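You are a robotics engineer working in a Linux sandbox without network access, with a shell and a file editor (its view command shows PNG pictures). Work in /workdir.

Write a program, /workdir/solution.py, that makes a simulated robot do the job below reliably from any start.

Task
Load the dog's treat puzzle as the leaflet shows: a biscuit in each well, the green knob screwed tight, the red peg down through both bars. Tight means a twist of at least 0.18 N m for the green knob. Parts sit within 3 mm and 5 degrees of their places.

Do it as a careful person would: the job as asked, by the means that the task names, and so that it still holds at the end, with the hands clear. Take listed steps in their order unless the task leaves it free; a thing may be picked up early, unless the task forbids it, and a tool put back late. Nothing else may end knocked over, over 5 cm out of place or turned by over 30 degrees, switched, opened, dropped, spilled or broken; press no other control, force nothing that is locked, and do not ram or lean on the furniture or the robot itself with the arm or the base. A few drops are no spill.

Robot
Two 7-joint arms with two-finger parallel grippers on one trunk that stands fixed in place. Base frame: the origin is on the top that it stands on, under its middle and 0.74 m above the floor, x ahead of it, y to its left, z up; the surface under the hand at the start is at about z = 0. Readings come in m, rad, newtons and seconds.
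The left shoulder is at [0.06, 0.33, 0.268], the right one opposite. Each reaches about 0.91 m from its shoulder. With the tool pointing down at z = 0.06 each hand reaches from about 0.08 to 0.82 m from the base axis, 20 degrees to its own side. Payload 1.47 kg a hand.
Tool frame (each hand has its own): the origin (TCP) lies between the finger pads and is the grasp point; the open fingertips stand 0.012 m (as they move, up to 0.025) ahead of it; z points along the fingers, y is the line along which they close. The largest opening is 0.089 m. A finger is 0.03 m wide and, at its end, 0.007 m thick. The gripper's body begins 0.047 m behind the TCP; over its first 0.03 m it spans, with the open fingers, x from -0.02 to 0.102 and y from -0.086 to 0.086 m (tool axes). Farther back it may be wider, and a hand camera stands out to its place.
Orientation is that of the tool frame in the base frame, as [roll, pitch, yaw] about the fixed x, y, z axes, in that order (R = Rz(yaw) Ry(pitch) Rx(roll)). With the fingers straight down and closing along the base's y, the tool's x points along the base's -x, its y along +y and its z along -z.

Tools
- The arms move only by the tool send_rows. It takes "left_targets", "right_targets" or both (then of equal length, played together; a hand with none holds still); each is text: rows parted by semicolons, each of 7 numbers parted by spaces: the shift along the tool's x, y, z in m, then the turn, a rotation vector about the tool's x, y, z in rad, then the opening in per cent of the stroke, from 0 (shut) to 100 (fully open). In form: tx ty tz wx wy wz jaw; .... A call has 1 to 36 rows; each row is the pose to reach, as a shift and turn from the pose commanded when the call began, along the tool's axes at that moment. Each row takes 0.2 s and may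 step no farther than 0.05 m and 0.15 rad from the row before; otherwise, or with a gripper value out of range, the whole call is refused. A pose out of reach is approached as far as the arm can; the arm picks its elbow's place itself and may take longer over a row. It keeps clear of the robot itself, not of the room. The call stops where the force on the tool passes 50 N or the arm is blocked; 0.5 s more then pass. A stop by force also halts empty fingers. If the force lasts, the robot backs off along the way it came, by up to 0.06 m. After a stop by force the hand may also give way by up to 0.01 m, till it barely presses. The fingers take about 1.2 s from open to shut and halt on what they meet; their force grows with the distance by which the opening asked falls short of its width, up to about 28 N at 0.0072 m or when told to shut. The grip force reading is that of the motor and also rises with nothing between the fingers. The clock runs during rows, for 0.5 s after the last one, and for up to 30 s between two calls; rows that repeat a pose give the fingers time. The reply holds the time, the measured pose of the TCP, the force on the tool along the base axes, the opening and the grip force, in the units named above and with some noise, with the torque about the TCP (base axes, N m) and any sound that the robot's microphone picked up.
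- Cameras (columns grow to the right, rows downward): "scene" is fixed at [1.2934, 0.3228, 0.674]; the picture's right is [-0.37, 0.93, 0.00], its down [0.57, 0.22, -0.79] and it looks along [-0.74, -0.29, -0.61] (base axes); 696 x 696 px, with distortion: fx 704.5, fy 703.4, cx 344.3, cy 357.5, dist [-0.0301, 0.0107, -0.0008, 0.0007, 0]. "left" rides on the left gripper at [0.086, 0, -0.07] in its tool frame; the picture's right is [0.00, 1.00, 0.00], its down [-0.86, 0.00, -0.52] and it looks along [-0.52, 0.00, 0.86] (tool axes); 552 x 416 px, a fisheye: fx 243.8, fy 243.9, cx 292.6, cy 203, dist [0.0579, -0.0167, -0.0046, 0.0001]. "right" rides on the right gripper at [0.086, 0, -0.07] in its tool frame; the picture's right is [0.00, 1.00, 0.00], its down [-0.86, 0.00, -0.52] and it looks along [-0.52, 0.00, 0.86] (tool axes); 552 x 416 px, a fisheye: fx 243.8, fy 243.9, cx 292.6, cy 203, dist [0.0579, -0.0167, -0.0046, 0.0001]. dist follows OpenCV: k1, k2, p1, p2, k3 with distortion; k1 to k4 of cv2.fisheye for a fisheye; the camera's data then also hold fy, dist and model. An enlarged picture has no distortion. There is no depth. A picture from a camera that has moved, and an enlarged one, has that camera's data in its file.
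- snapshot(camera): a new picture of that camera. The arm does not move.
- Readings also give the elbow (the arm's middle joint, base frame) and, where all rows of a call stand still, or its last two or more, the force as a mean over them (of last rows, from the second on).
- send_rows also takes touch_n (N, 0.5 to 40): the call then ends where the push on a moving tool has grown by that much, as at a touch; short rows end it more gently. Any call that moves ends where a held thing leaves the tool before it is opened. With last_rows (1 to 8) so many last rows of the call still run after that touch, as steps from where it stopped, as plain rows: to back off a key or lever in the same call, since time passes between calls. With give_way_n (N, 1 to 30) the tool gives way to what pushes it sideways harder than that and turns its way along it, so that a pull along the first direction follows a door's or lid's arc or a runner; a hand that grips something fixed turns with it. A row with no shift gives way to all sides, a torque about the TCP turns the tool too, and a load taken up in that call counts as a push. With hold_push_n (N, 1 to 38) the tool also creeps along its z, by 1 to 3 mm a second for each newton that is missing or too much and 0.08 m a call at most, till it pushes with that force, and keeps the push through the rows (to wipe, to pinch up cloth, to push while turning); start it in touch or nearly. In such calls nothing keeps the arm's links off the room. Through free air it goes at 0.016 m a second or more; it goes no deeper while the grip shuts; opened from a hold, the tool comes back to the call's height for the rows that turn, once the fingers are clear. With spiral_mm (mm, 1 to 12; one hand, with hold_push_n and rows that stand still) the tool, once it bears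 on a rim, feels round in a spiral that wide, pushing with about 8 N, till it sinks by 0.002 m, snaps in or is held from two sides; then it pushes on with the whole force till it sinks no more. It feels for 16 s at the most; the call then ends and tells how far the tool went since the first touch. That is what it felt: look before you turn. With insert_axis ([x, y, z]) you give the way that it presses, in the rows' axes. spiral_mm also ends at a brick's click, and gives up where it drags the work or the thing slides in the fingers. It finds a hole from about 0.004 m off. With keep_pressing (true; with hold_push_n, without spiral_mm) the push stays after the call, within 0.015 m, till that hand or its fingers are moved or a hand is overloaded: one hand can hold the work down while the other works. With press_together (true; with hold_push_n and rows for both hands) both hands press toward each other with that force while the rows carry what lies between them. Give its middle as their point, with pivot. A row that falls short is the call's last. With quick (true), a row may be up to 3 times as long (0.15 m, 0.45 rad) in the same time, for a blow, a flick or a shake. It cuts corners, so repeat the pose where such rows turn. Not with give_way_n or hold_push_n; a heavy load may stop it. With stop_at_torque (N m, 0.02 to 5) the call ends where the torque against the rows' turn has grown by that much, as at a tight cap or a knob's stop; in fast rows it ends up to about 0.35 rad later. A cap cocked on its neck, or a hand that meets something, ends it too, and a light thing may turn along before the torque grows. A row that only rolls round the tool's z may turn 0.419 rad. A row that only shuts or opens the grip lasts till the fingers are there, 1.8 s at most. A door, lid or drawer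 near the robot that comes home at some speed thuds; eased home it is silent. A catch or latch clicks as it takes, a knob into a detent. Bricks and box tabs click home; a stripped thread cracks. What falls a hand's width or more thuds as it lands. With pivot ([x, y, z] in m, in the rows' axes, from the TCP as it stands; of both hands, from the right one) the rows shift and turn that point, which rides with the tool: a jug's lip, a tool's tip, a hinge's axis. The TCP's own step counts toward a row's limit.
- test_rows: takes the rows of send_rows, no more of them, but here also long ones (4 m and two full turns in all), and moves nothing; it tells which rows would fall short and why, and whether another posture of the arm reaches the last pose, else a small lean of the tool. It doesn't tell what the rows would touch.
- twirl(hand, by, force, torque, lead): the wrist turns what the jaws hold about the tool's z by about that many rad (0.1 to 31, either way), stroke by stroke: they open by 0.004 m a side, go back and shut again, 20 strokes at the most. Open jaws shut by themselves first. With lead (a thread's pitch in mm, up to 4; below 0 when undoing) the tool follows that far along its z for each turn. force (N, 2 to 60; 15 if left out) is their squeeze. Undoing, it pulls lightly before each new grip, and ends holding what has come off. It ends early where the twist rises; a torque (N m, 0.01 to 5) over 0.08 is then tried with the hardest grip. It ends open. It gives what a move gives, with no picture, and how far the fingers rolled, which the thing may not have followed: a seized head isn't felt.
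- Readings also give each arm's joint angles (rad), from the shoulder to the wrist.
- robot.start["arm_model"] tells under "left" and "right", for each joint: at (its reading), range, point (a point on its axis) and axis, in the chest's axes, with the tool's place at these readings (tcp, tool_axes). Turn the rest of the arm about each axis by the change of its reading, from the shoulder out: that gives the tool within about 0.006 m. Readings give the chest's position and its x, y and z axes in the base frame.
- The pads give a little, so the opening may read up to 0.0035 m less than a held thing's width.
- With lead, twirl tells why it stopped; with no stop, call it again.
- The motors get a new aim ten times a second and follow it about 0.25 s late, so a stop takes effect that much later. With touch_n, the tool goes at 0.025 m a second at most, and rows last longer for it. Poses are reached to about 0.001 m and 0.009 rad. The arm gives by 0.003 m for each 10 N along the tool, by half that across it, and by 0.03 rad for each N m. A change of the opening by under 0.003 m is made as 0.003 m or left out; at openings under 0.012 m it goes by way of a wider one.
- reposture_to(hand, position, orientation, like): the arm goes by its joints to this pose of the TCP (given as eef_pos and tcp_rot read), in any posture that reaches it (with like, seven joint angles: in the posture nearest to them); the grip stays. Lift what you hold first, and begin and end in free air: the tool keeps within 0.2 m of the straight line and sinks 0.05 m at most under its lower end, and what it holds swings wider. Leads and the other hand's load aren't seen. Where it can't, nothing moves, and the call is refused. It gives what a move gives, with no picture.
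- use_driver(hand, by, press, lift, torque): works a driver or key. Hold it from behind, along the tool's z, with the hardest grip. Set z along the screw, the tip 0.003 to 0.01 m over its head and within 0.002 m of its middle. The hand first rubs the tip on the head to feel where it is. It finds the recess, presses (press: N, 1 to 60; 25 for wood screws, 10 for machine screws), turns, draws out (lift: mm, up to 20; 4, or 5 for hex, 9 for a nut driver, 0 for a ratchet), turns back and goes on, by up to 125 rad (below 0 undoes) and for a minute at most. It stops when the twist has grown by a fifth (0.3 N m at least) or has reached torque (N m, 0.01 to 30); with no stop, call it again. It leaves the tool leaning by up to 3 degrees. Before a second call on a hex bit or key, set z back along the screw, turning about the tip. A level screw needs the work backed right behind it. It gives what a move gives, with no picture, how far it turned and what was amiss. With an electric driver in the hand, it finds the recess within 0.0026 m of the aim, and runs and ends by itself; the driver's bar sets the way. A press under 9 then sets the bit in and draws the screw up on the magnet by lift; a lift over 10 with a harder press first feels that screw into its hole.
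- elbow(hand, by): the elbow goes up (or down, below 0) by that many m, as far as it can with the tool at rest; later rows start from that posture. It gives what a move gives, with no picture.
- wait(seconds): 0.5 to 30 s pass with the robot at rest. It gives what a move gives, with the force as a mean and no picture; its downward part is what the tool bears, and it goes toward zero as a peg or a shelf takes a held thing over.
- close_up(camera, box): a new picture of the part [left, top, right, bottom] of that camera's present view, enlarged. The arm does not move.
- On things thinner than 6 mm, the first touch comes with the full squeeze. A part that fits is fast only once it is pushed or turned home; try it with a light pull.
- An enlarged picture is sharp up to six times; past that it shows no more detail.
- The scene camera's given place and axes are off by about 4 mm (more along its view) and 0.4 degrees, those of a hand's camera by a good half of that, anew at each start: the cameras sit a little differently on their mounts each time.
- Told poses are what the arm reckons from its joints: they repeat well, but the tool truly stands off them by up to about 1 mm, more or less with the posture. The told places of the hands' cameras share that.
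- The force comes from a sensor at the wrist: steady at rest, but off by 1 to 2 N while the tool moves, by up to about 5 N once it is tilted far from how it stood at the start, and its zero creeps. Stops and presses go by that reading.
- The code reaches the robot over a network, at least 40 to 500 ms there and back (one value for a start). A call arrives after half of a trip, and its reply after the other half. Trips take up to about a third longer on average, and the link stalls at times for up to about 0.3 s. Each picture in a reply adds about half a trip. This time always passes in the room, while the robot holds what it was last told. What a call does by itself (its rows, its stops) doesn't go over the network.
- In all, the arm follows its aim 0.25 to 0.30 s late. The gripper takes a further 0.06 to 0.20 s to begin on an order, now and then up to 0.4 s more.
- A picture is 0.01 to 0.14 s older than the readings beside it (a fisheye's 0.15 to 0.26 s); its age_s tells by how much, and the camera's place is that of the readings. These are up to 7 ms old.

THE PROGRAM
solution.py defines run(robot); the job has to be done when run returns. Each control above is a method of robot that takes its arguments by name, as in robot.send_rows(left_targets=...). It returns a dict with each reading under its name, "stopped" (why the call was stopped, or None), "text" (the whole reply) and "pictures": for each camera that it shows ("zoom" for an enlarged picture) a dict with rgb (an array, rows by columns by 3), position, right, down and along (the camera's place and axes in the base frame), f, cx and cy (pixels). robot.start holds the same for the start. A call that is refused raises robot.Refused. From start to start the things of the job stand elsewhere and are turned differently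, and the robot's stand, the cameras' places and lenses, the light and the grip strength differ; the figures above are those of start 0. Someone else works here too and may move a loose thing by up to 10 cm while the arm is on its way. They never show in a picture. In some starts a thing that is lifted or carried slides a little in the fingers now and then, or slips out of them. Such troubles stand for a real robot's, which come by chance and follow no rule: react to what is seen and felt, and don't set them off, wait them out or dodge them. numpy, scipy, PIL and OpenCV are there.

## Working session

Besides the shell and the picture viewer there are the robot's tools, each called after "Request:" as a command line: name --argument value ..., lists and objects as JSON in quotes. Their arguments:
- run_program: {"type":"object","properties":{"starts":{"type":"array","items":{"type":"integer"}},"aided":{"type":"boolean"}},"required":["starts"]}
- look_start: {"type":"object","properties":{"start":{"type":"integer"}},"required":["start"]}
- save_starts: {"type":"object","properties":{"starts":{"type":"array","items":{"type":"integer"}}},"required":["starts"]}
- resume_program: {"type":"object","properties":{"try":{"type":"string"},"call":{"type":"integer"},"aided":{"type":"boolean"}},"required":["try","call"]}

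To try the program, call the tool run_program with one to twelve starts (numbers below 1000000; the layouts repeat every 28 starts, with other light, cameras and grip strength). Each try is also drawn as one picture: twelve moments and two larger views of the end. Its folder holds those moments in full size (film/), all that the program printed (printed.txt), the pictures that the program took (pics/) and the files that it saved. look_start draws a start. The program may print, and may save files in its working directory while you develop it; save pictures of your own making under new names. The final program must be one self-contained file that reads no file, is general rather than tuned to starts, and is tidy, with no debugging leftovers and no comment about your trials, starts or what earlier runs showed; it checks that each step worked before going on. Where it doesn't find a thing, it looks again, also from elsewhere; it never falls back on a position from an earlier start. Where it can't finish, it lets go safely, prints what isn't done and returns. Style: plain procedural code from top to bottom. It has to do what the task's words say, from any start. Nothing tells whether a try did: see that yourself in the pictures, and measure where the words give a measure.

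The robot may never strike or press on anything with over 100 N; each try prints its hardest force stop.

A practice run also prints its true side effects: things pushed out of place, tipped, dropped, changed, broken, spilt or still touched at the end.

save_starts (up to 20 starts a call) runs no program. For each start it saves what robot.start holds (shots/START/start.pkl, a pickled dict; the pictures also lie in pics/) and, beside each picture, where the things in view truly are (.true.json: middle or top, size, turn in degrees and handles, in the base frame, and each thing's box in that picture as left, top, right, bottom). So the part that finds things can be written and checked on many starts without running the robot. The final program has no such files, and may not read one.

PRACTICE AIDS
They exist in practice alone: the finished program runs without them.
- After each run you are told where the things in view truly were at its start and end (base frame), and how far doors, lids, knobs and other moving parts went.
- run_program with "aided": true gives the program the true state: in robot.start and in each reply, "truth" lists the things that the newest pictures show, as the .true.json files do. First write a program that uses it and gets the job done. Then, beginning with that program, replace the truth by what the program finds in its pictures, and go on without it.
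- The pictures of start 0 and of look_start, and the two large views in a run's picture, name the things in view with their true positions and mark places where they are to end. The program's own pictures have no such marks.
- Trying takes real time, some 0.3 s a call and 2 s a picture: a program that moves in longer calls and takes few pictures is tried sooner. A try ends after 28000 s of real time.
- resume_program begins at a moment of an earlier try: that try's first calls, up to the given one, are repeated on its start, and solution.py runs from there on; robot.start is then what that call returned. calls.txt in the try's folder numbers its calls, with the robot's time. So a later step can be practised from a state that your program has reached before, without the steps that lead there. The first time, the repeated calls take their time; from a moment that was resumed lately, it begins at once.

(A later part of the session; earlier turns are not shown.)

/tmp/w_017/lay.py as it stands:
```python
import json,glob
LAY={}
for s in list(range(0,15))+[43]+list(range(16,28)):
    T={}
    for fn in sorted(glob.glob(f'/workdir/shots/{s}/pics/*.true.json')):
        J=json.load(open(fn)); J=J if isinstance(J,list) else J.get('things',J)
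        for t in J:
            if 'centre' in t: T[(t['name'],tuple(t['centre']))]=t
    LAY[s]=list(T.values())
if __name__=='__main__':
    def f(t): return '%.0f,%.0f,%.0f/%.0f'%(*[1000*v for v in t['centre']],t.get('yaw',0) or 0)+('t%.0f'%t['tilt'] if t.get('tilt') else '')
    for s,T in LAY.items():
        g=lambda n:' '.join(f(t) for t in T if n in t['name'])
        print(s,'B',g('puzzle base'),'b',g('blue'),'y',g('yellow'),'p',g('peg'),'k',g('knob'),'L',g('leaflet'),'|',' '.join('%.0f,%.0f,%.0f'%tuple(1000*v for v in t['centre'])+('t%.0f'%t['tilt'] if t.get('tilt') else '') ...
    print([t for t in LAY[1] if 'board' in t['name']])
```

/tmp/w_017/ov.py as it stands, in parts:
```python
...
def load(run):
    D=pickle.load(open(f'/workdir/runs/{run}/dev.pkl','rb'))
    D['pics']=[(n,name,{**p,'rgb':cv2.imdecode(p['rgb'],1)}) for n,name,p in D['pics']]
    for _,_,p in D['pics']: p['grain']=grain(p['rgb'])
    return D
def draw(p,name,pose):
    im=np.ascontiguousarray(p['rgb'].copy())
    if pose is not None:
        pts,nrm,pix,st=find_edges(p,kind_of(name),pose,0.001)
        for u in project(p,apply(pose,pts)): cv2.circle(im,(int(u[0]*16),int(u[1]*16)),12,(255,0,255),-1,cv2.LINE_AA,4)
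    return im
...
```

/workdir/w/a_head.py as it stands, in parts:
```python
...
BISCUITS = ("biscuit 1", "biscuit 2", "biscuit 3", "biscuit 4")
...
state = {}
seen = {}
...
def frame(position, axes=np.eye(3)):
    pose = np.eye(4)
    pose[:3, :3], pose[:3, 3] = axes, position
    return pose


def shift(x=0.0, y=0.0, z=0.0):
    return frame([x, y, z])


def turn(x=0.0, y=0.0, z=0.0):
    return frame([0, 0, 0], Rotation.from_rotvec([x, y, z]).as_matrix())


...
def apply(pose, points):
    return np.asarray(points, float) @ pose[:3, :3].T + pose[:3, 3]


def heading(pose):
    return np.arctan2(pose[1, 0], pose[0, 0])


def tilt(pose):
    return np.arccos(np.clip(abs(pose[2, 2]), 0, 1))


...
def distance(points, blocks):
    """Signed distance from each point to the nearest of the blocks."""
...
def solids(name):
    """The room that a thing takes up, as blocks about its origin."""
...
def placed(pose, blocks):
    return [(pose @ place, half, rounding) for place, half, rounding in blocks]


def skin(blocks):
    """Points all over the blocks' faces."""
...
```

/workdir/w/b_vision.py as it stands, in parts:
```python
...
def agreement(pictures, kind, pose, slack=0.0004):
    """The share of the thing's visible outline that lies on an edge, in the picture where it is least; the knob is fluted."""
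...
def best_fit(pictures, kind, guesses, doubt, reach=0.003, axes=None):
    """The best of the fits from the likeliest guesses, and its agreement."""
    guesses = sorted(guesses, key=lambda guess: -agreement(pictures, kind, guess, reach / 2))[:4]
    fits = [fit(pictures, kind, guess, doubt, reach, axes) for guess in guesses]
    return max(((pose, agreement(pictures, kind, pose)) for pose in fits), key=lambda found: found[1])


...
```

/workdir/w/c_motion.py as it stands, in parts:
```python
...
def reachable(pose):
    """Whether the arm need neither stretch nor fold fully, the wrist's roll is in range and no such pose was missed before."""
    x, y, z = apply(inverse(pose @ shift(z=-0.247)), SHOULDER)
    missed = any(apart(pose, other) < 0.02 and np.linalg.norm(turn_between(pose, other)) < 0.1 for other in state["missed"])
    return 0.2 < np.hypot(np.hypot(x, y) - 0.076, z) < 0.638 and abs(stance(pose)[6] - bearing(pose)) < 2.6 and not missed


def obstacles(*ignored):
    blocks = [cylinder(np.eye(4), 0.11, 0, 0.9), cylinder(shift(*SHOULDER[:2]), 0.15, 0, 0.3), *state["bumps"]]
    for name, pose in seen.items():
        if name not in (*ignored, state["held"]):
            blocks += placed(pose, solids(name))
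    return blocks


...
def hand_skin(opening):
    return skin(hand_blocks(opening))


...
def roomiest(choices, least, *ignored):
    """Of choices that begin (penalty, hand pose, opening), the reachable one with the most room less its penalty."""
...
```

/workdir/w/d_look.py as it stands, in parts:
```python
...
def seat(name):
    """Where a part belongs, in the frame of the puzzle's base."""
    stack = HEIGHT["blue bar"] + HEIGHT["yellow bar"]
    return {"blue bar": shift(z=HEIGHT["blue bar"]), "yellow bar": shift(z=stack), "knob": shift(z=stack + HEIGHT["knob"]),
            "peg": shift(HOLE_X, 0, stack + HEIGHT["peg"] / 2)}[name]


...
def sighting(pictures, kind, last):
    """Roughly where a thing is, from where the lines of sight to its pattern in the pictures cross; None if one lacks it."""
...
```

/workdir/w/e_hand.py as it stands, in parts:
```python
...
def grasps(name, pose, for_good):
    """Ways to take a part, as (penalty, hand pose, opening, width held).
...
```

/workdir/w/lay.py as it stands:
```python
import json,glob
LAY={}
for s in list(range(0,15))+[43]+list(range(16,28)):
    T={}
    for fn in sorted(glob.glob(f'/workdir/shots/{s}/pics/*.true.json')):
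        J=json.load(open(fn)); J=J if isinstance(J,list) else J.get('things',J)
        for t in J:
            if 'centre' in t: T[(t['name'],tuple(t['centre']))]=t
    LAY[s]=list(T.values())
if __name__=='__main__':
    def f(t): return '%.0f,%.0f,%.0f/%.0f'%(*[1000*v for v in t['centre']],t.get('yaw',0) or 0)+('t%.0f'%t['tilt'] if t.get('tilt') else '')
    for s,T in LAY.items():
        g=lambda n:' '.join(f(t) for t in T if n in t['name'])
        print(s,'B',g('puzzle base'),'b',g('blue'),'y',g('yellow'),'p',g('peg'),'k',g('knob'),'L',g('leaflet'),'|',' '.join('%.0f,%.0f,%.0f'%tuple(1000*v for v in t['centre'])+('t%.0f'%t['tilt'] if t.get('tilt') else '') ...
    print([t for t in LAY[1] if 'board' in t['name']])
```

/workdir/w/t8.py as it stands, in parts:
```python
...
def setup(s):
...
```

```bash
cd /workdir; cat w/b_vision.py
```

```text
# ---------------------------------------------------------------- pictures

def told_frame(picture):
    return frame(picture["position"], np.column_stack([picture["right"], picture["down"], picture["along"]]))


def project(picture, points):
    x, y, z = np.moveaxis(apply(inverse(picture["frame"]), points), -1, 0)
    if picture.get("model") == "fisheye":
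        radius = np.maximum(np.hypot(x, y), 1e-9)
        angle = np.arctan2(radius, z)
        scale = angle * np.polyval([*picture["dist"][::-1], 1], angle ** 2) / radius
    else:
        scale = 1 / np.maximum(z, 1e-3)
    return np.stack([picture["cx"] + picture["f"] * x * scale, picture["cy"] + picture["f"] * y * scale], -1)


def sample(picture, pixels):
    """The colours at a grid of pixels, and which of these lie inside the picture."""
    height, width = picture["rgb"].shape[:2]
    pixels = np.clip(pixels, -9, 9999).astype(np.float32)
    colours = cv2.remap(picture["rgb"].astype(np.float32), pixels[..., 0], pixels[..., 1], cv2.INTER_LINEAR,
                        borderMode=cv2.BORDER_REPLICATE)
    return colours, ((pixels >= 0) & (pixels <= [width - 1, height - 1])).all(-1)


def ramp(values, low, high):
    return np.clip((values - low) / (high - low), 0, 1)


def darkness(colours, size):
    """How much darker than their surroundings the spots of up to that many pixels are."""
    grey = cv2.GaussianBlur(colours[..., 0], (0, 0), 0.7) + 5
    return 1 - grey / cv2.morphologyEx(grey, cv2.MORPH_CLOSE, np.ones((int(size) | 1,) * 2, np.uint8))


def likeness(colours, surface, cell):
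    """From 0 to 1, how much each place of a picture looks like that kind of surface."""
    if surface == "marks":
        return ramp(darkness(colours, 0.04 / cell), 0.1, 0.3)
    if surface == "dots":
        return ramp(darkness(colours, 0.004 / cell), 0.03, 0.2)
    if surface == "hole":
        return ramp(darkness(colours[..., 1:], 0.012 / cell), 0.25, 0.6)
    red, green, blue = np.moveaxis(np.log(colours + 8), -1, 0)
    if surface == "brown":
        return 3 * ramp(red - green, 0.25, 0.85)
    if surface == "blue":
        return ramp(blue - red, 0.3, 0.55) * ramp(blue - green, 0.05, 0.15)
    if surface == "yellow":
        return ramp((green - blue) - 2 * (red - green), 0.15, 0.4) * ramp(red - green, -0.25, -0.1)
    if surface == "green":
        return ramp(green - np.maximum(red, blue), 0.1, 0.3)
    if surface == "red":
        return ramp((red - green) - (green - blue), 0.35, 0.7)
    return ramp(red - blue, 0.5, 0.3)


def grain(rgb):
    """The slope that a picture's colours have where there is no edge."""
    slopes = gaussian_filter(np.sqrt(rgb.astype(np.float32)), (0.7, 1, 0), order=(0, 1, 0))
    return max(np.median(np.linalg.norm(slopes, axis=2)), 0.02)


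def visible(picture, places, blocks):
    """Which of the places the picture shows, with none of the blocks in front of them."""
    eye = picture["frame"][:3, 3]
    rays = places[:, None] + (eye - places)[:, None] * (np.linspace(0.12, 0.9, 40) ** 2)[None, :, None]
    return sample(picture, project(picture, places)[None])[1][0] & (distance(rays, blocks).min(1) > 0.0005)


def match(picture, kind, plane, half):
    """Slide and turn a thing's pattern over a plane of the picture; the good places as (score, pose), best first.

    The score is the likeness just inside the pattern's curves less that just outside them.
    """
    curves, surface, cell, margin, period = pattern(kind)
    points = np.vstack(curves)
    along = np.vstack([np.roll(curve, -1, 0) - np.roll(curve, 1, 0) for curve in curves])
    outward = np.cross(along, [0, 0, margin]) / np.linalg.norm(along, axis=1)[:, None]
    radius = np.linalg.norm(points, axis=1).max() + margin
    size = int(radius / cell) + 2
    steps = np.arange(-half - radius, half + radius, cell)
    grid = np.stack([*np.meshgrid(steps, steps), np.zeros((len(steps),) * 2)], -1)
    colours, inside = sample(picture, project(picture, apply(plane, grid)))
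    chart = cv2.GaussianBlur((likeness(colours, surface, cell) * inside).astype(np.float32), (0, 0), margin / cell / 2)
    best, best_yaw = np.full(chart.shape, -1.0), np.zeros(chart.shape)
    for yaw in np.arange(-period / 2, period / 2, 1.2 * margin / radius):
        kernel = np.zeros((2 * size + 1,) * 2, np.float32)
        for side in (-1, 1):
            columns, rows, _ = np.rint(apply(turn(z=yaw), points + side * outward) / cell + size).astype(int).T
            np.add.at(kernel, (rows, columns), -side / len(points))
        score = cv2.filter2D(chart, -1, kernel, borderType=cv2.BORDER_CONSTANT)
        best_yaw[score > best] = yaw
        best = np.maximum(best, score)
    peaks = np.argwhere((best == maximum_filter(best, int(0.036 / cell))) & (best > 0.3) & (np.abs(grid).max(-1) < half))
    places = [(best[r, c], plane @ shift(steps[c], steps[r]) @ turn(z=best_yaw[r, c])) for r, c in peaks]
    places = [place for place in places if visible(picture, apply(place[1], points[::4]), picture["screens"]).mean() > 0.6]
    return sorted(places, key=lambda place: -place[0])


def find_edges(picture, kind, pose, reach):
    """The edges in the picture within reach of the thing's visible outline.

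    Gives the outline's points on the thing, their normals and the edges in pixels, and the edges' strength.
    """
    bodies, curves = outlines(kind)
    eye = picture["frame"][:3, 3]
    facing = pose[:3, 2] @ (eye - pose[:3, 3]) / apart(picture["frame"], pose)
    curves = [curve for curve in curves if (facing if curve[0, 2] > -0.01 else -facing) > 0.3]
    for body in bodies:
        hull = cv2.convexHull(project(picture, apply(pose, body)).astype(np.float32), returnPoints=False)
        curves.append(resample(body[hull[:, 0]], 72))
    points = np.vstack(curves)
    along = np.vstack([np.roll(curve, -1, 0) - np.roll(curve, 1, 0) for curve in curves])
    places = apply(pose, points)
    pixels = project(picture, places)
    tangents = project(picture, apply(pose, points + 0.01 * along)) - pixels
    normals = tangents[:, ::-1] * [1, -1] / (np.linalg.norm(tangents, axis=1)[:, None] + 1e-12)
    offsets = np.linspace(-1, 1, 33) * max(2.5, reach * picture["f"] / np.linalg.norm(places - eye, axis=1).mean())
    colours, _ = sample(picture, pixels[:, None] + offsets[None, :, None] * normals[:, None])
    step = offsets[1] - offsets[0]
    slope = np.linalg.norm(gaussian_filter1d(np.sqrt(colours), max(1.0, 1.0 / step), axis=1, order=1), axis=2) / step
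    peak = (slope[:, 1:-1] * (1 - 0.5 * np.linspace(-1, 1, 31) ** 2)).argmax(1) + 1
    before, strength, after = (slope[np.arange(len(points)), peak + k] for k in (-1, 0, 1))
    offset = offsets[peak] + step * np.clip((before - after) / np.minimum(2 * (before - 2 * strength + after), -1e-9), -1, 1)
    keep = visible(picture, places, picture["cover"])
    if len(bodies) > 1:
        upper = pixels[-144:-72].astype(np.float32)
        keep[-72:] &= [cv2.pointPolygonTest(upper, pixel, True) < -1 for pixel in pixels[-72:].tolist()]
    return points[keep], normals[keep], (pixels + offset[:, None] * normals)[keep], strength[keep] / picture["grain"]


def edge_errors(picture, pose, edges):
    """How many pixels each edge lies off its outline."""
    points, normals, pixels, _ = edges
    return ((project(picture, apply(pose, points)) - pixels) * normals).sum(1)


def pixel_size(picture, pose):
    return apart(pose, picture["frame"]) / picture["f"]


def agreement(pictures, kind, pose, slack=0.0004):
    """The share of the thing's visible outline that lies on an edge, in the picture where it is least; the knob is fluted."""
    shares, slack = [], max(slack, 0.0008) if kind == "knob" else slack
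    for picture in pictures:
        size = pixel_size(picture, pose)
        edges = find_edges(picture, kind, pose, 2.5 * max(slack, size))
        good = (np.abs(edge_errors(picture, pose, edges)) < max(slack / size, 1)) * ramp(edges[3], 2, 4)
        shares.append(good.sum() / max(len(good), 30))
    return min(shares)


def fit(pictures, kind, guess, doubt, reach=0.003, axes=None):
    """Fit a thing's outline to the edges of the pictures; doubt is the leeway along and about its own axes, or those given."""
    doubt, values = np.array(doubt) + 1e-7, np.zeros(6)
    pivot = guess if axes is None else frame(guess[:3, 3], axes[:3, :3])

    def moved(values):
        return pivot @ nudge(values * doubt) @ inverse(pivot) @ guess

    for reach in np.geomspace(reach, 0.0006, 4):
        edges = [find_edges(picture, kind, moved(values), reach) for picture in pictures]
        weights = np.concatenate([ramp(found[3], 1.5, 5) for found in edges])

        def errors(trial):
            pose = moved(trial)
            off = [edge_errors(picture, pose, found) * pixel_size(picture, pose) for picture, found in zip(pictures, edges)]
            return np.r_[np.arcsinh(np.concatenate(off) / reach * 8) * weights, trial]

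        values = least_squares(errors, values, loss="soft_l1", max_nfev=15).x
    return moved(values)


def best_fit(pictures, kind, guesses, doubt, reach=0.003, axes=None):
    """The best of the fits from the likeliest guesses, and its agreement."""
    guesses = sorted(guesses, key=lambda guess: -agreement(pictures, kind, guess, reach / 2))[:4]
    fits = [fit(pictures, kind, guess, doubt, reach, axes) for guess in guesses]
    return max(((pose, agreement(pictures, kind, pose)) for pose in fits), key=lambda found: found[1])


def contrast(picture, kind, pose, offsets):
    """For each offset of a round part, how much more like it the picture is just inside its silhouette than just outside."""
    points = apply(pose, np.vstack(outlines(kind)[0]))
    rim = resample(points[cv2.convexHull(project(picture, points).astype(np.float32), returnPoints=False)[:, 0]], 36)
    middle = rim.mean(0)
    inner, outer = (sample(picture, project(picture, middle + scale * (rim - middle) + offsets[:, None]))[0] for scale in (0.85, 1.15))
    return (likeness(inner, pattern(kind)[1], 1) - likeness(outer, pattern(kind)[1], 1)).mean(1)


def tumbled_fit(pictures, kind, middle, height):
    """The best fit of a round part that may lie any way up near that middle, and its agreement; one picture tells no depth."""
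    steps, depth = np.linspace(-0.009, 0.009, 10), len(pictures) - 1
    offsets = np.stack(np.meshgrid(steps, steps, np.unique(steps[::3] * depth / 2)), -1).reshape(-1, 3)
    guesses = []
    for tip in np.linspace(0, np.pi, 9):
        for yaw in np.linspace(0, 2 * np.pi, 1 + int(23 * np.sin(tip)), endpoint=False):
            pose = frame(middle) @ turn(z=yaw) @ turn(y=tip) @ shift(z=height / 2)
            scores = sum(contrast(picture, kind, pose, offsets) for picture in pictures)
            guesses.append((scores.max(), frame(offsets[scores.argmax()]) @ pose))
    guesses = [pose for _, pose in sorted(guesses, key=lambda guess: -guess[0])]
    doubt = [0.003, 0.003, 0.003 * depth, 0.2, 0.2, 0.2]
    fits = [best_fit(pictures, kind, group, doubt, 0.003, np.eye(4))
            for group in (guesses[:4], guesses[4:], [guess for guess in guesses if tilt(guess) > 1.5])]
    fits.append(best_fit(pictures, kind, [pose @ shift(z=-height) @ turn(x=np.pi) for pose, _ in fits], doubt, 0.003, np.eye(4)))
    return max(fits, key=lambda found: found[1])
```

```bash
cd /workdir; ls runs/028_start3 runs/028_start3/film | head -40; cat w/ov.py; cat w/lg.sh; cat w/res.py; for s in 3 21 23 26; do grep -E "DROP" runs/028_start$s/log.txt | cut -c1-170; done; cat w/slips.py
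```

```text
runs/028_start3:
calls.txt
dev.pkl
film
film.png
log.txt
pics
printed.txt
solution.py

runs/028_start3/film:
00_0s.png
01_36s.png
02_72s.png
03_108s.png
04_152s.png
05_213s.png
06_334s.png
07_462s.png
08_711s.png
09_834s.png
10_980s.png
11_1097s.png
"""overlay: python3 w/ov.py rundir [name-filter] [first call] [last call] [scale]"""
import sys,pickle
exec(open('/workdir/w/a_head.py').read()+open('/workdir/w/b_vision.py').read()+open('/workdir/w/c_motion.py').read()+open('/workdir/w/d_look.py').read())
import time
def fmt(P): return '%.4f,%.4f,%.4f y%.1f t%.1f'%(*P[:3,3],np.degrees(heading(P)),np.degrees(tilt(P)))
def dbg(*a): pass
def load(run):
    D=pickle.load(open(f'/workdir/runs/{run}/dev.pkl','rb'))
    D['pics']=[(n,name,{**p,'rgb':cv2.imdecode(p['rgb'],1)}) for n,name,p in D['pics']]
    for _,_,p in D['pics']: p['grain']=grain(p['rgb'])
    return D
def draw(p,name,pose):
    im=np.ascontiguousarray(p['rgb'].copy())
    if pose is not None:
        pts,nrm,pix,st=find_edges(p,kind_of(name),pose,0.001)
        for u in project(p,apply(pose,pts)): cv2.circle(im,(int(u[0]*16),int(u[1]*16)),12,(255,0,255),-1,cv2.LINE_AA,4)
    return im
if __name__=='__main__':
    D=load(sys.argv[1]); flt=sys.argv[2].split(',') if len(sys.argv)>2 else ['']; lo=int(sys.argv[3]) if len(sys.argv)>3 else 0; hi=int(sys.argv[4]) if len(sys.argv)>4 else 1e9; sc=float(sys.argv[5]) if len(sys.argv)>5 else 0.7
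    out=[]
    for n,name,p in D['pics']:
        if any(f in name for f in flt) and lo<=n<=hi:
            F=[f for f in D['fits'] if f[1]==name and n<=f[0]<=n+2]
            im=draw(p,name,F[0][2] if F else None); im=cv2.copyMakeBorder(im,0,552-im.shape[0],0,0,0)
            cv2.putText(im,f'{n} {name}',(5,22),0,0.8,(255,255,255),2); out.append(cv2.resize(im,None,fx=sc,fy=sc,interpolation=cv2.INTER_AREA))
    cols=min(len(out),int(1660/(552*sc)))
    while len(out)%cols: out.append(out[0]*0)
    cv2.imwrite('/workdir/w/m.png',np.vstack([np.hstack(out[i:i+cols]) for i in range(0,len(out),cols)])[...,::-1])
#!/bin/bash
grep -v "send_rows\|look \|   wait\|scan\|measure \|calib view\|\] board" /workdir/runs/$1*/log.txt -h | sed 's/np.float64//g; s/\(\.[0-9]\{4\}\)[0-9]*/\1/g' | cut -c1-${2:-200}
"""python3 w/res.py RUN CALL 'code' : builds solution.py that restores the state after CALL and runs code"""
import sys,pickle,base64,subprocess,textwrap
D=pickle.load(open(f'/workdir/runs/{sys.argv[1]}/dev.pkl','rb'))
blob=base64.b64encode(D['snap'][int(sys.argv[2])]).decode()
open('/workdir/w/xr.py','w').write(f'''def run(robot):
    import base64
    a, b, c = pickle.loads(base64.b64decode("{blob}"))
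    state.update(a); seen.update(b); state["reading"] = c; state["lens"]["rgb"] = np.zeros((416, 552, 3))
'''+textwrap.indent(sys.argv[3],'    ')+'\n')
subprocess.run(['/workdir/w/build.sh','w/xr.py'])
[313] DROP knob 0.4969,0.0010,0.1339 y-0.1 t0.5
[407] DROP peg 0.4269,0.0436,0.1381 y-4.8 t43.0
[290] DROP knob 0.5714,-0.0088,0.1410 y-3.0 t0.4
[404] DROP peg 0.4488,-0.0188,0.1635 y-2.4 t0.2
[311] DROP knob 0.5565,0.0051,0.1404 y-1.5 t0.4
[415] DROP peg 0.4097,-0.0120,0.1506 y-0.8 t0.3
[362] DROP knob 0.4867,-0.0024,0.1299 y-0.1 t0.7
[452] DROP peg 0.3903,-0.0210,0.1462 y-93.9 t30.4
import sys,pickle,glob,numpy as np
for d in sorted(glob.glob(f'/workdir/runs/{sys.argv[1]}*')):
    D=pickle.load(open(d+'/dev.pkl','rb')); C=D['calls']; prev=None; t0=None
    for i,c in enumerate(C):
        r=c[2]; st=pickle.loads(D['snap'][i])[0]
        if st['held'] and not prev: t0=C[i-1][2]['clock']
        prev=st['held']
        if r.get('stopped') and 'left the tool' in r['stopped']:
            key=st['held'].rstrip(' 1234') if st['held'] else '?'
            after=[]
            for c2 in C[i:i+14]:
                for t in c2[2].get('truth') or []:
                    if key in t['name'] and 'board' not in t['name']:
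                        v=(tuple(t['centre']),t.get('tilt'))
                        if v not in after: after.append(v)
            print(d.split('/')[-1],i+1,st['held'],'%.1fs after grip'%(r['clock']-t0),'at',r['left_eef_pos'],'gap',r['left_finger_gap'],r.get('heard'),after[:4])
```

```bash
cd /workdir; cat > /tmp/mm.py <<'E'
import sys
sys.argv=['x']
exec(open('/workdir/w/ov.py').read().split("if __name__")[0])
out=[]
for s,n in((3,532),(21,608),(23,583),(26,617)):
    D=load(f'028_start{s}')
    P=[p for k,name,p in D['pics'] if name=='peg' and k<=n][-2:]
    F=[f[2] for f in D['fits'] if f[1]=='peg' and f[0]<=n][-1]
    for p in P:
        im=draw(p,'peg',F); im=cv2.copyMakeBorder(im,0,max(0,552-im.shape[0]),0,max(0,552-im.shape[1]),0)[:552,:552]; out.append(cv2.resize(im,None,fx=.72,fy=.72))
cv2.imwrite('/workdir/w/m.png',np.vstack([np.hstack(out[i:i+4]) for i in (0,4)])[...,::-1])
E
python3 /tmp/mm.py
```

```text
(no output)
```

View /workdir/w/m.png

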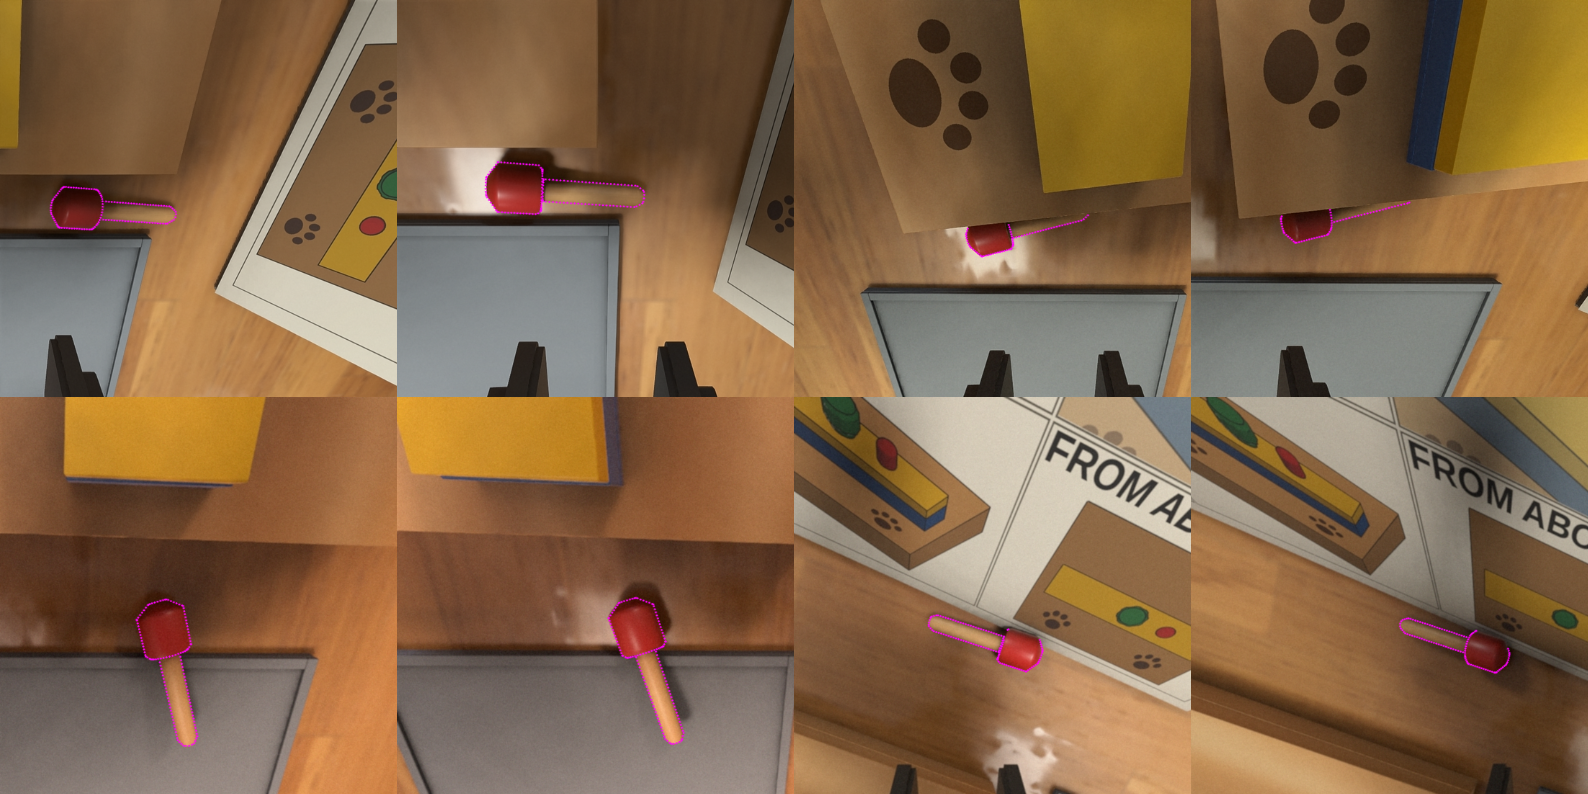

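```bash
cd /workdir; cat > w/t18.py <<'E'
exec(open('/workdir/w/t8.py').read().split("if __name__")[0])
def restore(run,n):
    D=pickle.load(open(f'/workdir/runs/{run}/dev.pkl','rb')); a,b,c=pickle.loads(D['snap'][n]); state.update(a); seen.clear(); seen.update(b); state['reading']=c; return D
def fmt(P): return '%.4f,%.4f,%.4f y%.1f t%.1f'%(*P[:3,3],np.degrees(heading(P)),np.degrees(tilt(P)))
E
cat > /tmp/a.py <<'E'
exec(open('/workdir/w/t18.py').read())
D=restore('028_start23',582); seen['peg']=[f[2] for f in D['fits'] if f[0]==583][0]
print({k:fmt(v) for k,v in seen.items()}, seen['peg'][:3,2], len(state['bumps']))
for w in grasps('peg',seen['peg'],False)[1::8]:
    pts=apply(w[1],hand_skin(round(w[2],3))); d={n:round(distance(pts,placed(seen[n],solids(n))).min(),4) for n in seen if n!='peg'}
    print(round(w[0],4),w[1][:3,3].round(3),round(w[2],3),reachable(w[1]),{k:float(v) for k,v in d.items() if v<0.005},pts[:,2].min().round(4))
E
python3 /tmp/a.py; grep -E "peg|TROUBLE" runs/028_start23/log.txt | grep -v "look\|measure" | cut -c1-150 | sed -n 5,24p
```

```text
[406] take peg (np.float64(7.105427357601002e-19), '0.2602,-0.0351,0.0803 y-0.0 t0.0', 0.034, np.float64(0.02802602319898369))
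[409] still peg 0.2592,-0.0353,0.0597 y-0.1 t0.1 1.0000 moved 0.0012
[415] DROP peg 0.4097,-0.0120,0.1506 y-0.8 t0.3
[415] TROUBLE test drop of peg
[418] scan peg 0.8720 0.4215,-0.0085,0.0250 y-0.3 t0.0
[424] locate peg 0.4210,-0.0085,0.0114 y-165.3 t79.4 0.6136
[426] seated peg 0.1141,0.0198,-0.0697 y16.7 t79.4
[426] STEP the peg through both bars
[440] locate peg 0.4212,-0.0087,0.0108 y-156.5 t87.0 0.6607
[440] fetch peg None
[440] TROUBLE the fingers cannot get at the peg
[443] scan peg 0.8735 0.4215,-0.0075,0.0250 y-0.3 t0.0
[449] locate peg 0.4210,-0.0084,0.0102 y-160.0 t81.6 0.5491
[451] seated peg 0.1140,0.0195,-0.0709 y22.0 t81.6
[451] STEP the peg through both bars
[465] locate peg 0.4229,-0.0093,0.0140 y-79.4 t84.6 0.6140
[465] fetch peg (0.0072, '0.4229,-0.0093,0.0341 y-80.8 t0.0', 0.034, np.float64(0.0006599081211753951))
[468] still peg 0.4226,-0.0084,0.0142 y-79.2 t84.6 0.4048 moved 0.0010
[474] locate peg 0.4210,-0.0087,0.0108 y16.6 t87.2 0.5896
[474] fetch peg NoneTraceback (most recent call last):
  File "/tmp/a.py", line 1, in <module>
    exec(open('/workdir/w/t18.py').read())
    ~~~~^^^^^^^^^^^^^^^^^^^^^^^^^^^^^^^^^^
  File "<string>", line 1, in <module>
  File "<string>", line 4, in <module>
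ModuleNotFoundError: No module named 'lay'
```

```bash
cd /workdir/w; PYTHONPATH=/workdir/w python3 /tmp/a.py
```

```text
Traceback (most recent call last):
  File "/tmp/a.py", line 1, in <module>
    exec(open('/workdir/w/t18.py').read())
    ~~~~^^^^^^^^^^^^^^^^^^^^^^^^^^^^^^^^^^
  File "<string>", line 1, in <module>
  File "<string>", line 3, in <module>
  File "<string>", line 9, in <module>
ModuleNotFoundError: No module named 'cv2'
```

```bash
cd /workdir; echo $PYTHONPATH; cp /tmp/a.py w/ta.py; python3 w/ta.py
```

```text
{'leaflet': '0.6357,-0.1584,0.0085 y2.7 t0.7', 'base': '0.5809,0.0061,0.0382 y178.2 t0.0', 'board': '0.3103,0.0199,0.0090 y179.8 t0.0', 'blue bar': '0.5809,0.0061,0.0582 y178.2 t0.0', 'yellow bar': '0.5818,0.0068,0.0701 y177.8 t1.3', 'knob': '0.5809,0.0061,0.0952 y178.2 t0.0', 'peg': '0.4239,-0.0078,0.0102 y-163.1 t78.8'} [ 0.93877036  0.28442563 -0.19445379] 0
0.0015 [ 0.424 -0.008  0.027] 0.027 True {'board': -0.0022} 0.0018
0.0017 [ 0.424 -0.008  0.027] 0.027 True {'board': -0.0022} 0.0018
0.0019 [ 0.416 -0.01   0.028] 0.027 True {'board': -0.0029} 0.0034
0.0021 [ 0.416 -0.01   0.028] 0.027 True {'board': -0.0029} 0.0034
0.0023 [ 0.431 -0.006  0.026] 0.027 True {'board': -0.0003} 0.0008
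0.0025 [ 0.431 -0.006  0.026] 0.027 True {'board': -0.0003} 0.0008
0.0027 [ 0.396 -0.016  0.032] 0.016 True {'board': -0.0017} 0.0073
0.0029 [ 0.396 -0.016  0.032] 0.016 True {'board': -0.0017} 0.0073
0.0031 [ 0.386 -0.019  0.034] 0.016 True {'board': 0.0003} 0.0093
0.0033 [ 0.386 -0.019  0.034] 0.016 True {'board': 0.0003} 0.0093
0.0035 [ 0.377 -0.022  0.036] 0.016 True {} 0.0112
0.0037 [ 0.377 -0.022  0.036] 0.016 True {} 0.0112
```

```bash
cd /workdir; cat > w/t19.py <<'E'
import sys
exec(open('/workdir/w/ov.py').read().split("if __name__")[0])
def new(pictures,last):
    guess=sighting(pictures,'peg',last)
    if guess is None: return last,0
    pose=guess
    for _ in range(2):
        guesses=[frame(pose[:3,3])@turn(z=yaw)@turn(y=tip) for yaw in np.arange(0,2*np.pi,0.1) for tip in (1.45,1.75)]
        pose,share=best_fit(pictures,'peg',guesses,[0.003,0.003,0.003,0.1,0.1,0],0.004)
    return pose,share
s=sys.argv[1]
D=load(f'028_start{s}')
k=0
for n,name,F in D['fits']:
    P=[p for m,nm,p in D['pics'] if nm=='peg' and n-3<=m<=n]
    if name=='peg' and len(P)==2 and tilt(F)>0.7 and k<8:
        k+=1
        t=time.time(); pose,share=new(P,F)
        f=lambda P:'%s ax %s'%((P[:3,3]*1000).round(1),P[:3,2].round(2))
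        print(s,n,'old',f(F),'%.2f'%agreement(P,'peg',F),'new',f(pose),'%.2f %.0fs'%(share,time.time()-t))
E
for s in 21 23 26; do python3 w/t19.py $s > /tmp/o$s & done; wait; cat /tmp/o21 /tmp/o23 /tmp/o26
```

```text
21 424 old [446.5  36.1  11.5] ax [-0.23  0.97  0.07] 0.87 new [446.5  36.   11.5] ax [-0.23  0.97  0.07] 0.86 17s
21 440 old [446.4  36.2  11. ] ax [-0.22  0.97  0.12] 0.91 new [446.9  36.2  12.2] ax [-0.51  0.84 -0.19] 0.60 18s
21 449 old [446.5  35.9  11.1] ax [-0.23  0.97  0.05] 0.85 new [446.5  35.9  11.2] ax [-0.23  0.97  0.05] 0.85 19s
21 468 old [446.9  36.2  11.1] ax [-0.42  0.9   0.12] 0.64 new [446.6  36.   11.1] ax [-0.22  0.97  0.09] 0.94 19s
21 477 old [446.5  35.9  11.4] ax [-0.24  0.97  0.03] 0.83 new [446.5  35.9  11.4] ax [-0.24  0.97  0.03] 0.84 20s
21 496 old [446.7  36.3  11.3] ax [-0.23  0.97  0.05] 0.93 new [446.8  36.3  11.3] ax [-0.24  0.97  0.04] 0.87 19s
21 505 old [446.7  36.   11.5] ax [-0.24  0.97  0.03] 0.80 new [446.7  36.   11.5] ax [-0.24  0.97  0.03] 0.82 19s
21 524 old [446.5  36.1  11.2] ax [-0.24  0.97  0.04] 0.89 new [446.5  36.1  11.2] ax [-0.24  0.97  0.04] 0.89 13s
23 424 old [421.   -8.5  11.4] ax [-0.95 -0.26  0.18] 0.61 new [424.4  -7.5  11.1] ax [ 0.94  0.29 -0.19] 0.89 18s
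23 440 old [421.2  -8.7  10.8] ax [-0.96 -0.26  0.05] 0.66 new [424.6  -7.7  11.1] ax [ 0.94  0.28 -0.19] 0.95 19s
23 449 old [421.   -8.4  10.2] ax [-0.94 -0.29  0.15] 0.55 new [424.2  -7.7  10.9] ax [ 0.94  0.28 -0.2 ] 0.85 20s
23 465 old [422.9  -9.3  14. ] ax [ 0.16 -0.98  0.09] 0.61 new [424.7  -7.6  11.2] ax [ 0.94  0.28 -0.2 ] 0.96 20s
23 468 old [422.6  -8.4  14.2] ax [ 0.16 -0.98  0.09] 0.40 new [424.3  -7.2  10.2] ax [ 0.94  0.29 -0.2 ] 0.87 19s
23 474 old [421.   -8.7  10.8] ax [-0.96 -0.27 -0.05] 0.59 new [424.1  -7.8  10.8] ax [ 0.94  0.29 -0.2 ] 0.93 19s
23 483 old [424.2  -7.7  10.8] ax [ 0.94  0.29 -0.2 ] 0.86 new [424.2  -7.7  10.8] ax [ 0.94  0.29 -0.2 ] 0.86 19s
23 499 old [421.4  -8.6  11.3] ax [-0.96 -0.25 -0.11] 0.60 new [424.4  -7.6  11.2] ax [ 0.94  0.29 -0.19] 0.93 11s
26 443 old [260.1 -78.7  19.7] ax [-0.53 -0.83  0.17] 0.90 new [260.1 -78.7  19.8] ax [-0.53 -0.83  0.17] 0.91 15s
26 446 old [260.5 -77.3  19.2] ax [-0.53 -0.83  0.17] 0.30 new [262.2 -76.3  20.1] ax [0.7  0.65 0.31] 0.41 16s
26 469 old [ 466.9 -151.8    9.7] ax [-1.   -0.04  0.07] 0.80 new [ 469.  -153.2   16.8] ax [-0.06  1.    0.07] 0.62 17s
26 485 old [ 467.2 -152.1   11.6] ax [-0.99 -0.07  0.13] 0.83 new [ 467.2 -152.1   11.5] ax [-0.99 -0.07  0.13] 0.83 16s
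26 502 old [ 467.3 -152.    10.9] ax [-0.99 -0.06  0.11] 0.75 new [ 468.  -153.6   12.8] ax [-0.33  0.92 -0.21] 0.68 17s
26 518 old [ 467.4 -152.    10. ] ax [-0.99 -0.07  0.11] 0.85 new [ 467.3 -152.1   10.2] ax [-0.99 -0.07  0.13] 0.84 16s
26 535 old [ 467.6 -152.1   11.6] ax [-0.99 -0.06  0.12] 0.80 new [ 467.6 -152.1   11.6] ax [-0.99 -0.06  0.12] 0.80 18s
26 551 old [ 467.3 -152.1   11.1] ax [-0.99 -0.07  0.14] 0.84 new [ 467.4 -152.1   10.8] ax [-0.99 -0.07  0.14] 0.87 17s
```

```bash
cd /workdir; for r in 018 019 022 023 025 026 028; do python3 w/slips.py $r 2>/dev/null | cut -c1-120; done; ls runs | grep -c . ; ls runs | cut -c1-3 | sort | uniq -c | tr '\n' ' '
```

```text
019_start0 46 biscuit 1 6.4s after grip at [0.6642, 0.0054, 0.1064] gap 0.0216 None [((0.279, -0.176, 0.007), 0), ((0.17
019_start0 96 biscuit 1 5.4s after grip at [0.6604, 0.0017, 0.1035] gap 0.022 None [((0.657, 0.0, 0.03), 0), ((0.17, 0.0
019_start0 257 blue bar 1.6s after grip at [0.5511, 0.2193, 0.0855] gap 0.0337 None [((0.549, 0.218, 0.01), 0)]
019_start31 110 blue bar 7.6s after grip at [0.54, 0.2235, 0.0807] gap 0.034 None [((0.552, 0.212, 0.01), 0)]
019_start49 122 blue bar 1.3s after grip at [0.5508, 0.2212, 0.0733] gap 0.0337 None [((0.551, 0.221, 0.01), 0)]
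019_start49 275 yellow bar 5.9s after grip at [0.6317, 0.1404, 0.13] gap 0.0337 None [((0.724, 0.084, 0.038), 13)]
022_start20 211 biscuit 1 5.5s after grip at [0.6132, 0.1951, 0.1107] gap 0.0216 thud [((0.639, 0.137, 0.007), 0), ((0.3
023_start10 217 blue bar 1.6s after grip at [0.55, 0.2201, 0.0758] gap 0.0336 None [((0.55, 0.219, 0.01), 0)]
023_start2 139 blue bar 1.6s after grip at [0.8403, 0.0657, 0.1006] gap 0.0335 None [((0.854, 0.064, 0.024), 0)]
023_start2 163 blue bar 1.6s after grip at [0.8411, 0.0648, 0.1032] gap 0.0335 None [((0.852, 0.063, 0.024), 0)]
023_start2 207 blue bar 1.7s after grip at [0.5487, 0.2188, 0.0863] gap 0.0335 None [((0.547, 0.217, 0.01), 0)]
023_start9 173 biscuit 2 3.2s after grip at [0.3346, -0.0786, 0.1011] gap 0.0216 None [((0.243, 0.091, 0.013), 0), ((0.2
023_start9 272 blue bar 1.9s after grip at [0.8205, 0.051, 0.1016] gap 0.034 None [((0.831, 0.045, 0.024), 0)]
026_start19 116 blue bar 5.7s after grip at [0.6634, 0.1543, 0.0911] gap 0.0336 None [((0.778, 0.093, 0.034), 9)]
026_start20 227 yellow bar 10.9s after grip at [0.5542, 0.2508, 0.2109] gap 0.0336 None [((0.546, 0.241, 0.006), 0)]
028_start26 209 None 2.2s after grip at [0.3114, -0.211, 0.0965] gap 0.0216 None []
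81
      1 003       1 005       1 006       1 007       8 008       1 009       1 010       2 011       1 012       1 013       1 014       1 015       1 016       1 017       4 018       8 019       6 020       4 021       6 022      10 023       1 024       1 025      10 026       1 027       8 028 
```

```bash
cd /workdir; nproc; cat > w/t20.py <<'E'
exec(open('/workdir/w/t18.py').read())
s=int(sys.argv[1]); rng=np.random.default_rng(s)
setup(s)
for n in BISCUITS: seen.pop(n,None)
B=seen['base']; bad=[];N=0
for k in range(24):
    mounted=k%2
    if mounted: seen['blue bar']=B@seat('blue bar')
    else: setup(s); [seen.pop(n,None) for n in BISCUITS]
    # on the table touching-ish the base, or on top beside bar/stud
    if k%4<2:
        side=rng.integers(4); g=0.0132+rng.uniform(0,0.01)
        p=[(0.12+g,rng.uniform(-.09,.09)),(-0.12-g,rng.uniform(-.09,.09)),(rng.uniform(-.12,.12),0.09+g),(rng.uniform(-.12,.12),-0.09-g)][side]; z=-0.025
    else:
        p=(rng.uniform(-.11,.11),rng.choice([-1,1])*(0.0362+rng.uniform(0,0.01))); z=0.013
    P=B@shift(*p,z)
    if distance(apply(P,skin(solids('biscuit 1'))),obstacles('base')).min()<0: continue
    N+=1
    w=roomiest(grasps('biscuit 1',P,True),0.001,'biscuit 1'); v=w or roomiest(grasps('biscuit 1',P,False),0.0003,'biscuit 1')
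    print(s,mounted,np.round(p,4),z,'good' if w else 'fetch' if v else 'NONE',flush=True)
E
for s in 1 3 7 21; do python3 w/t20.py $s > /tmp/o$s & done; wait; cat /tmp/o1 /tmp/o3 /tmp/o7 /tmp/o21 > /tmp/all; awk '{print $NF}' /tmp/all | sort | uniq -c; grep NONE /tmp/all
```

```text
2
      7 NONE
     30 fetch
     59 good
1 1 [ 0.0215 -0.1047] -0.025 NONE
3 1 [-0.1362  0.0705] -0.025 NONE
3 0 [-0.1362  0.0629] -0.025 NONE
7 1 [-0.0077  0.1033] -0.025 NONE
7 1 [-0.1399  0.0673] -0.025 NONE
21 1 [-0.0738  0.1096] -0.025 NONE
21 0 [0.05   0.1033] -0.025 NONE
```

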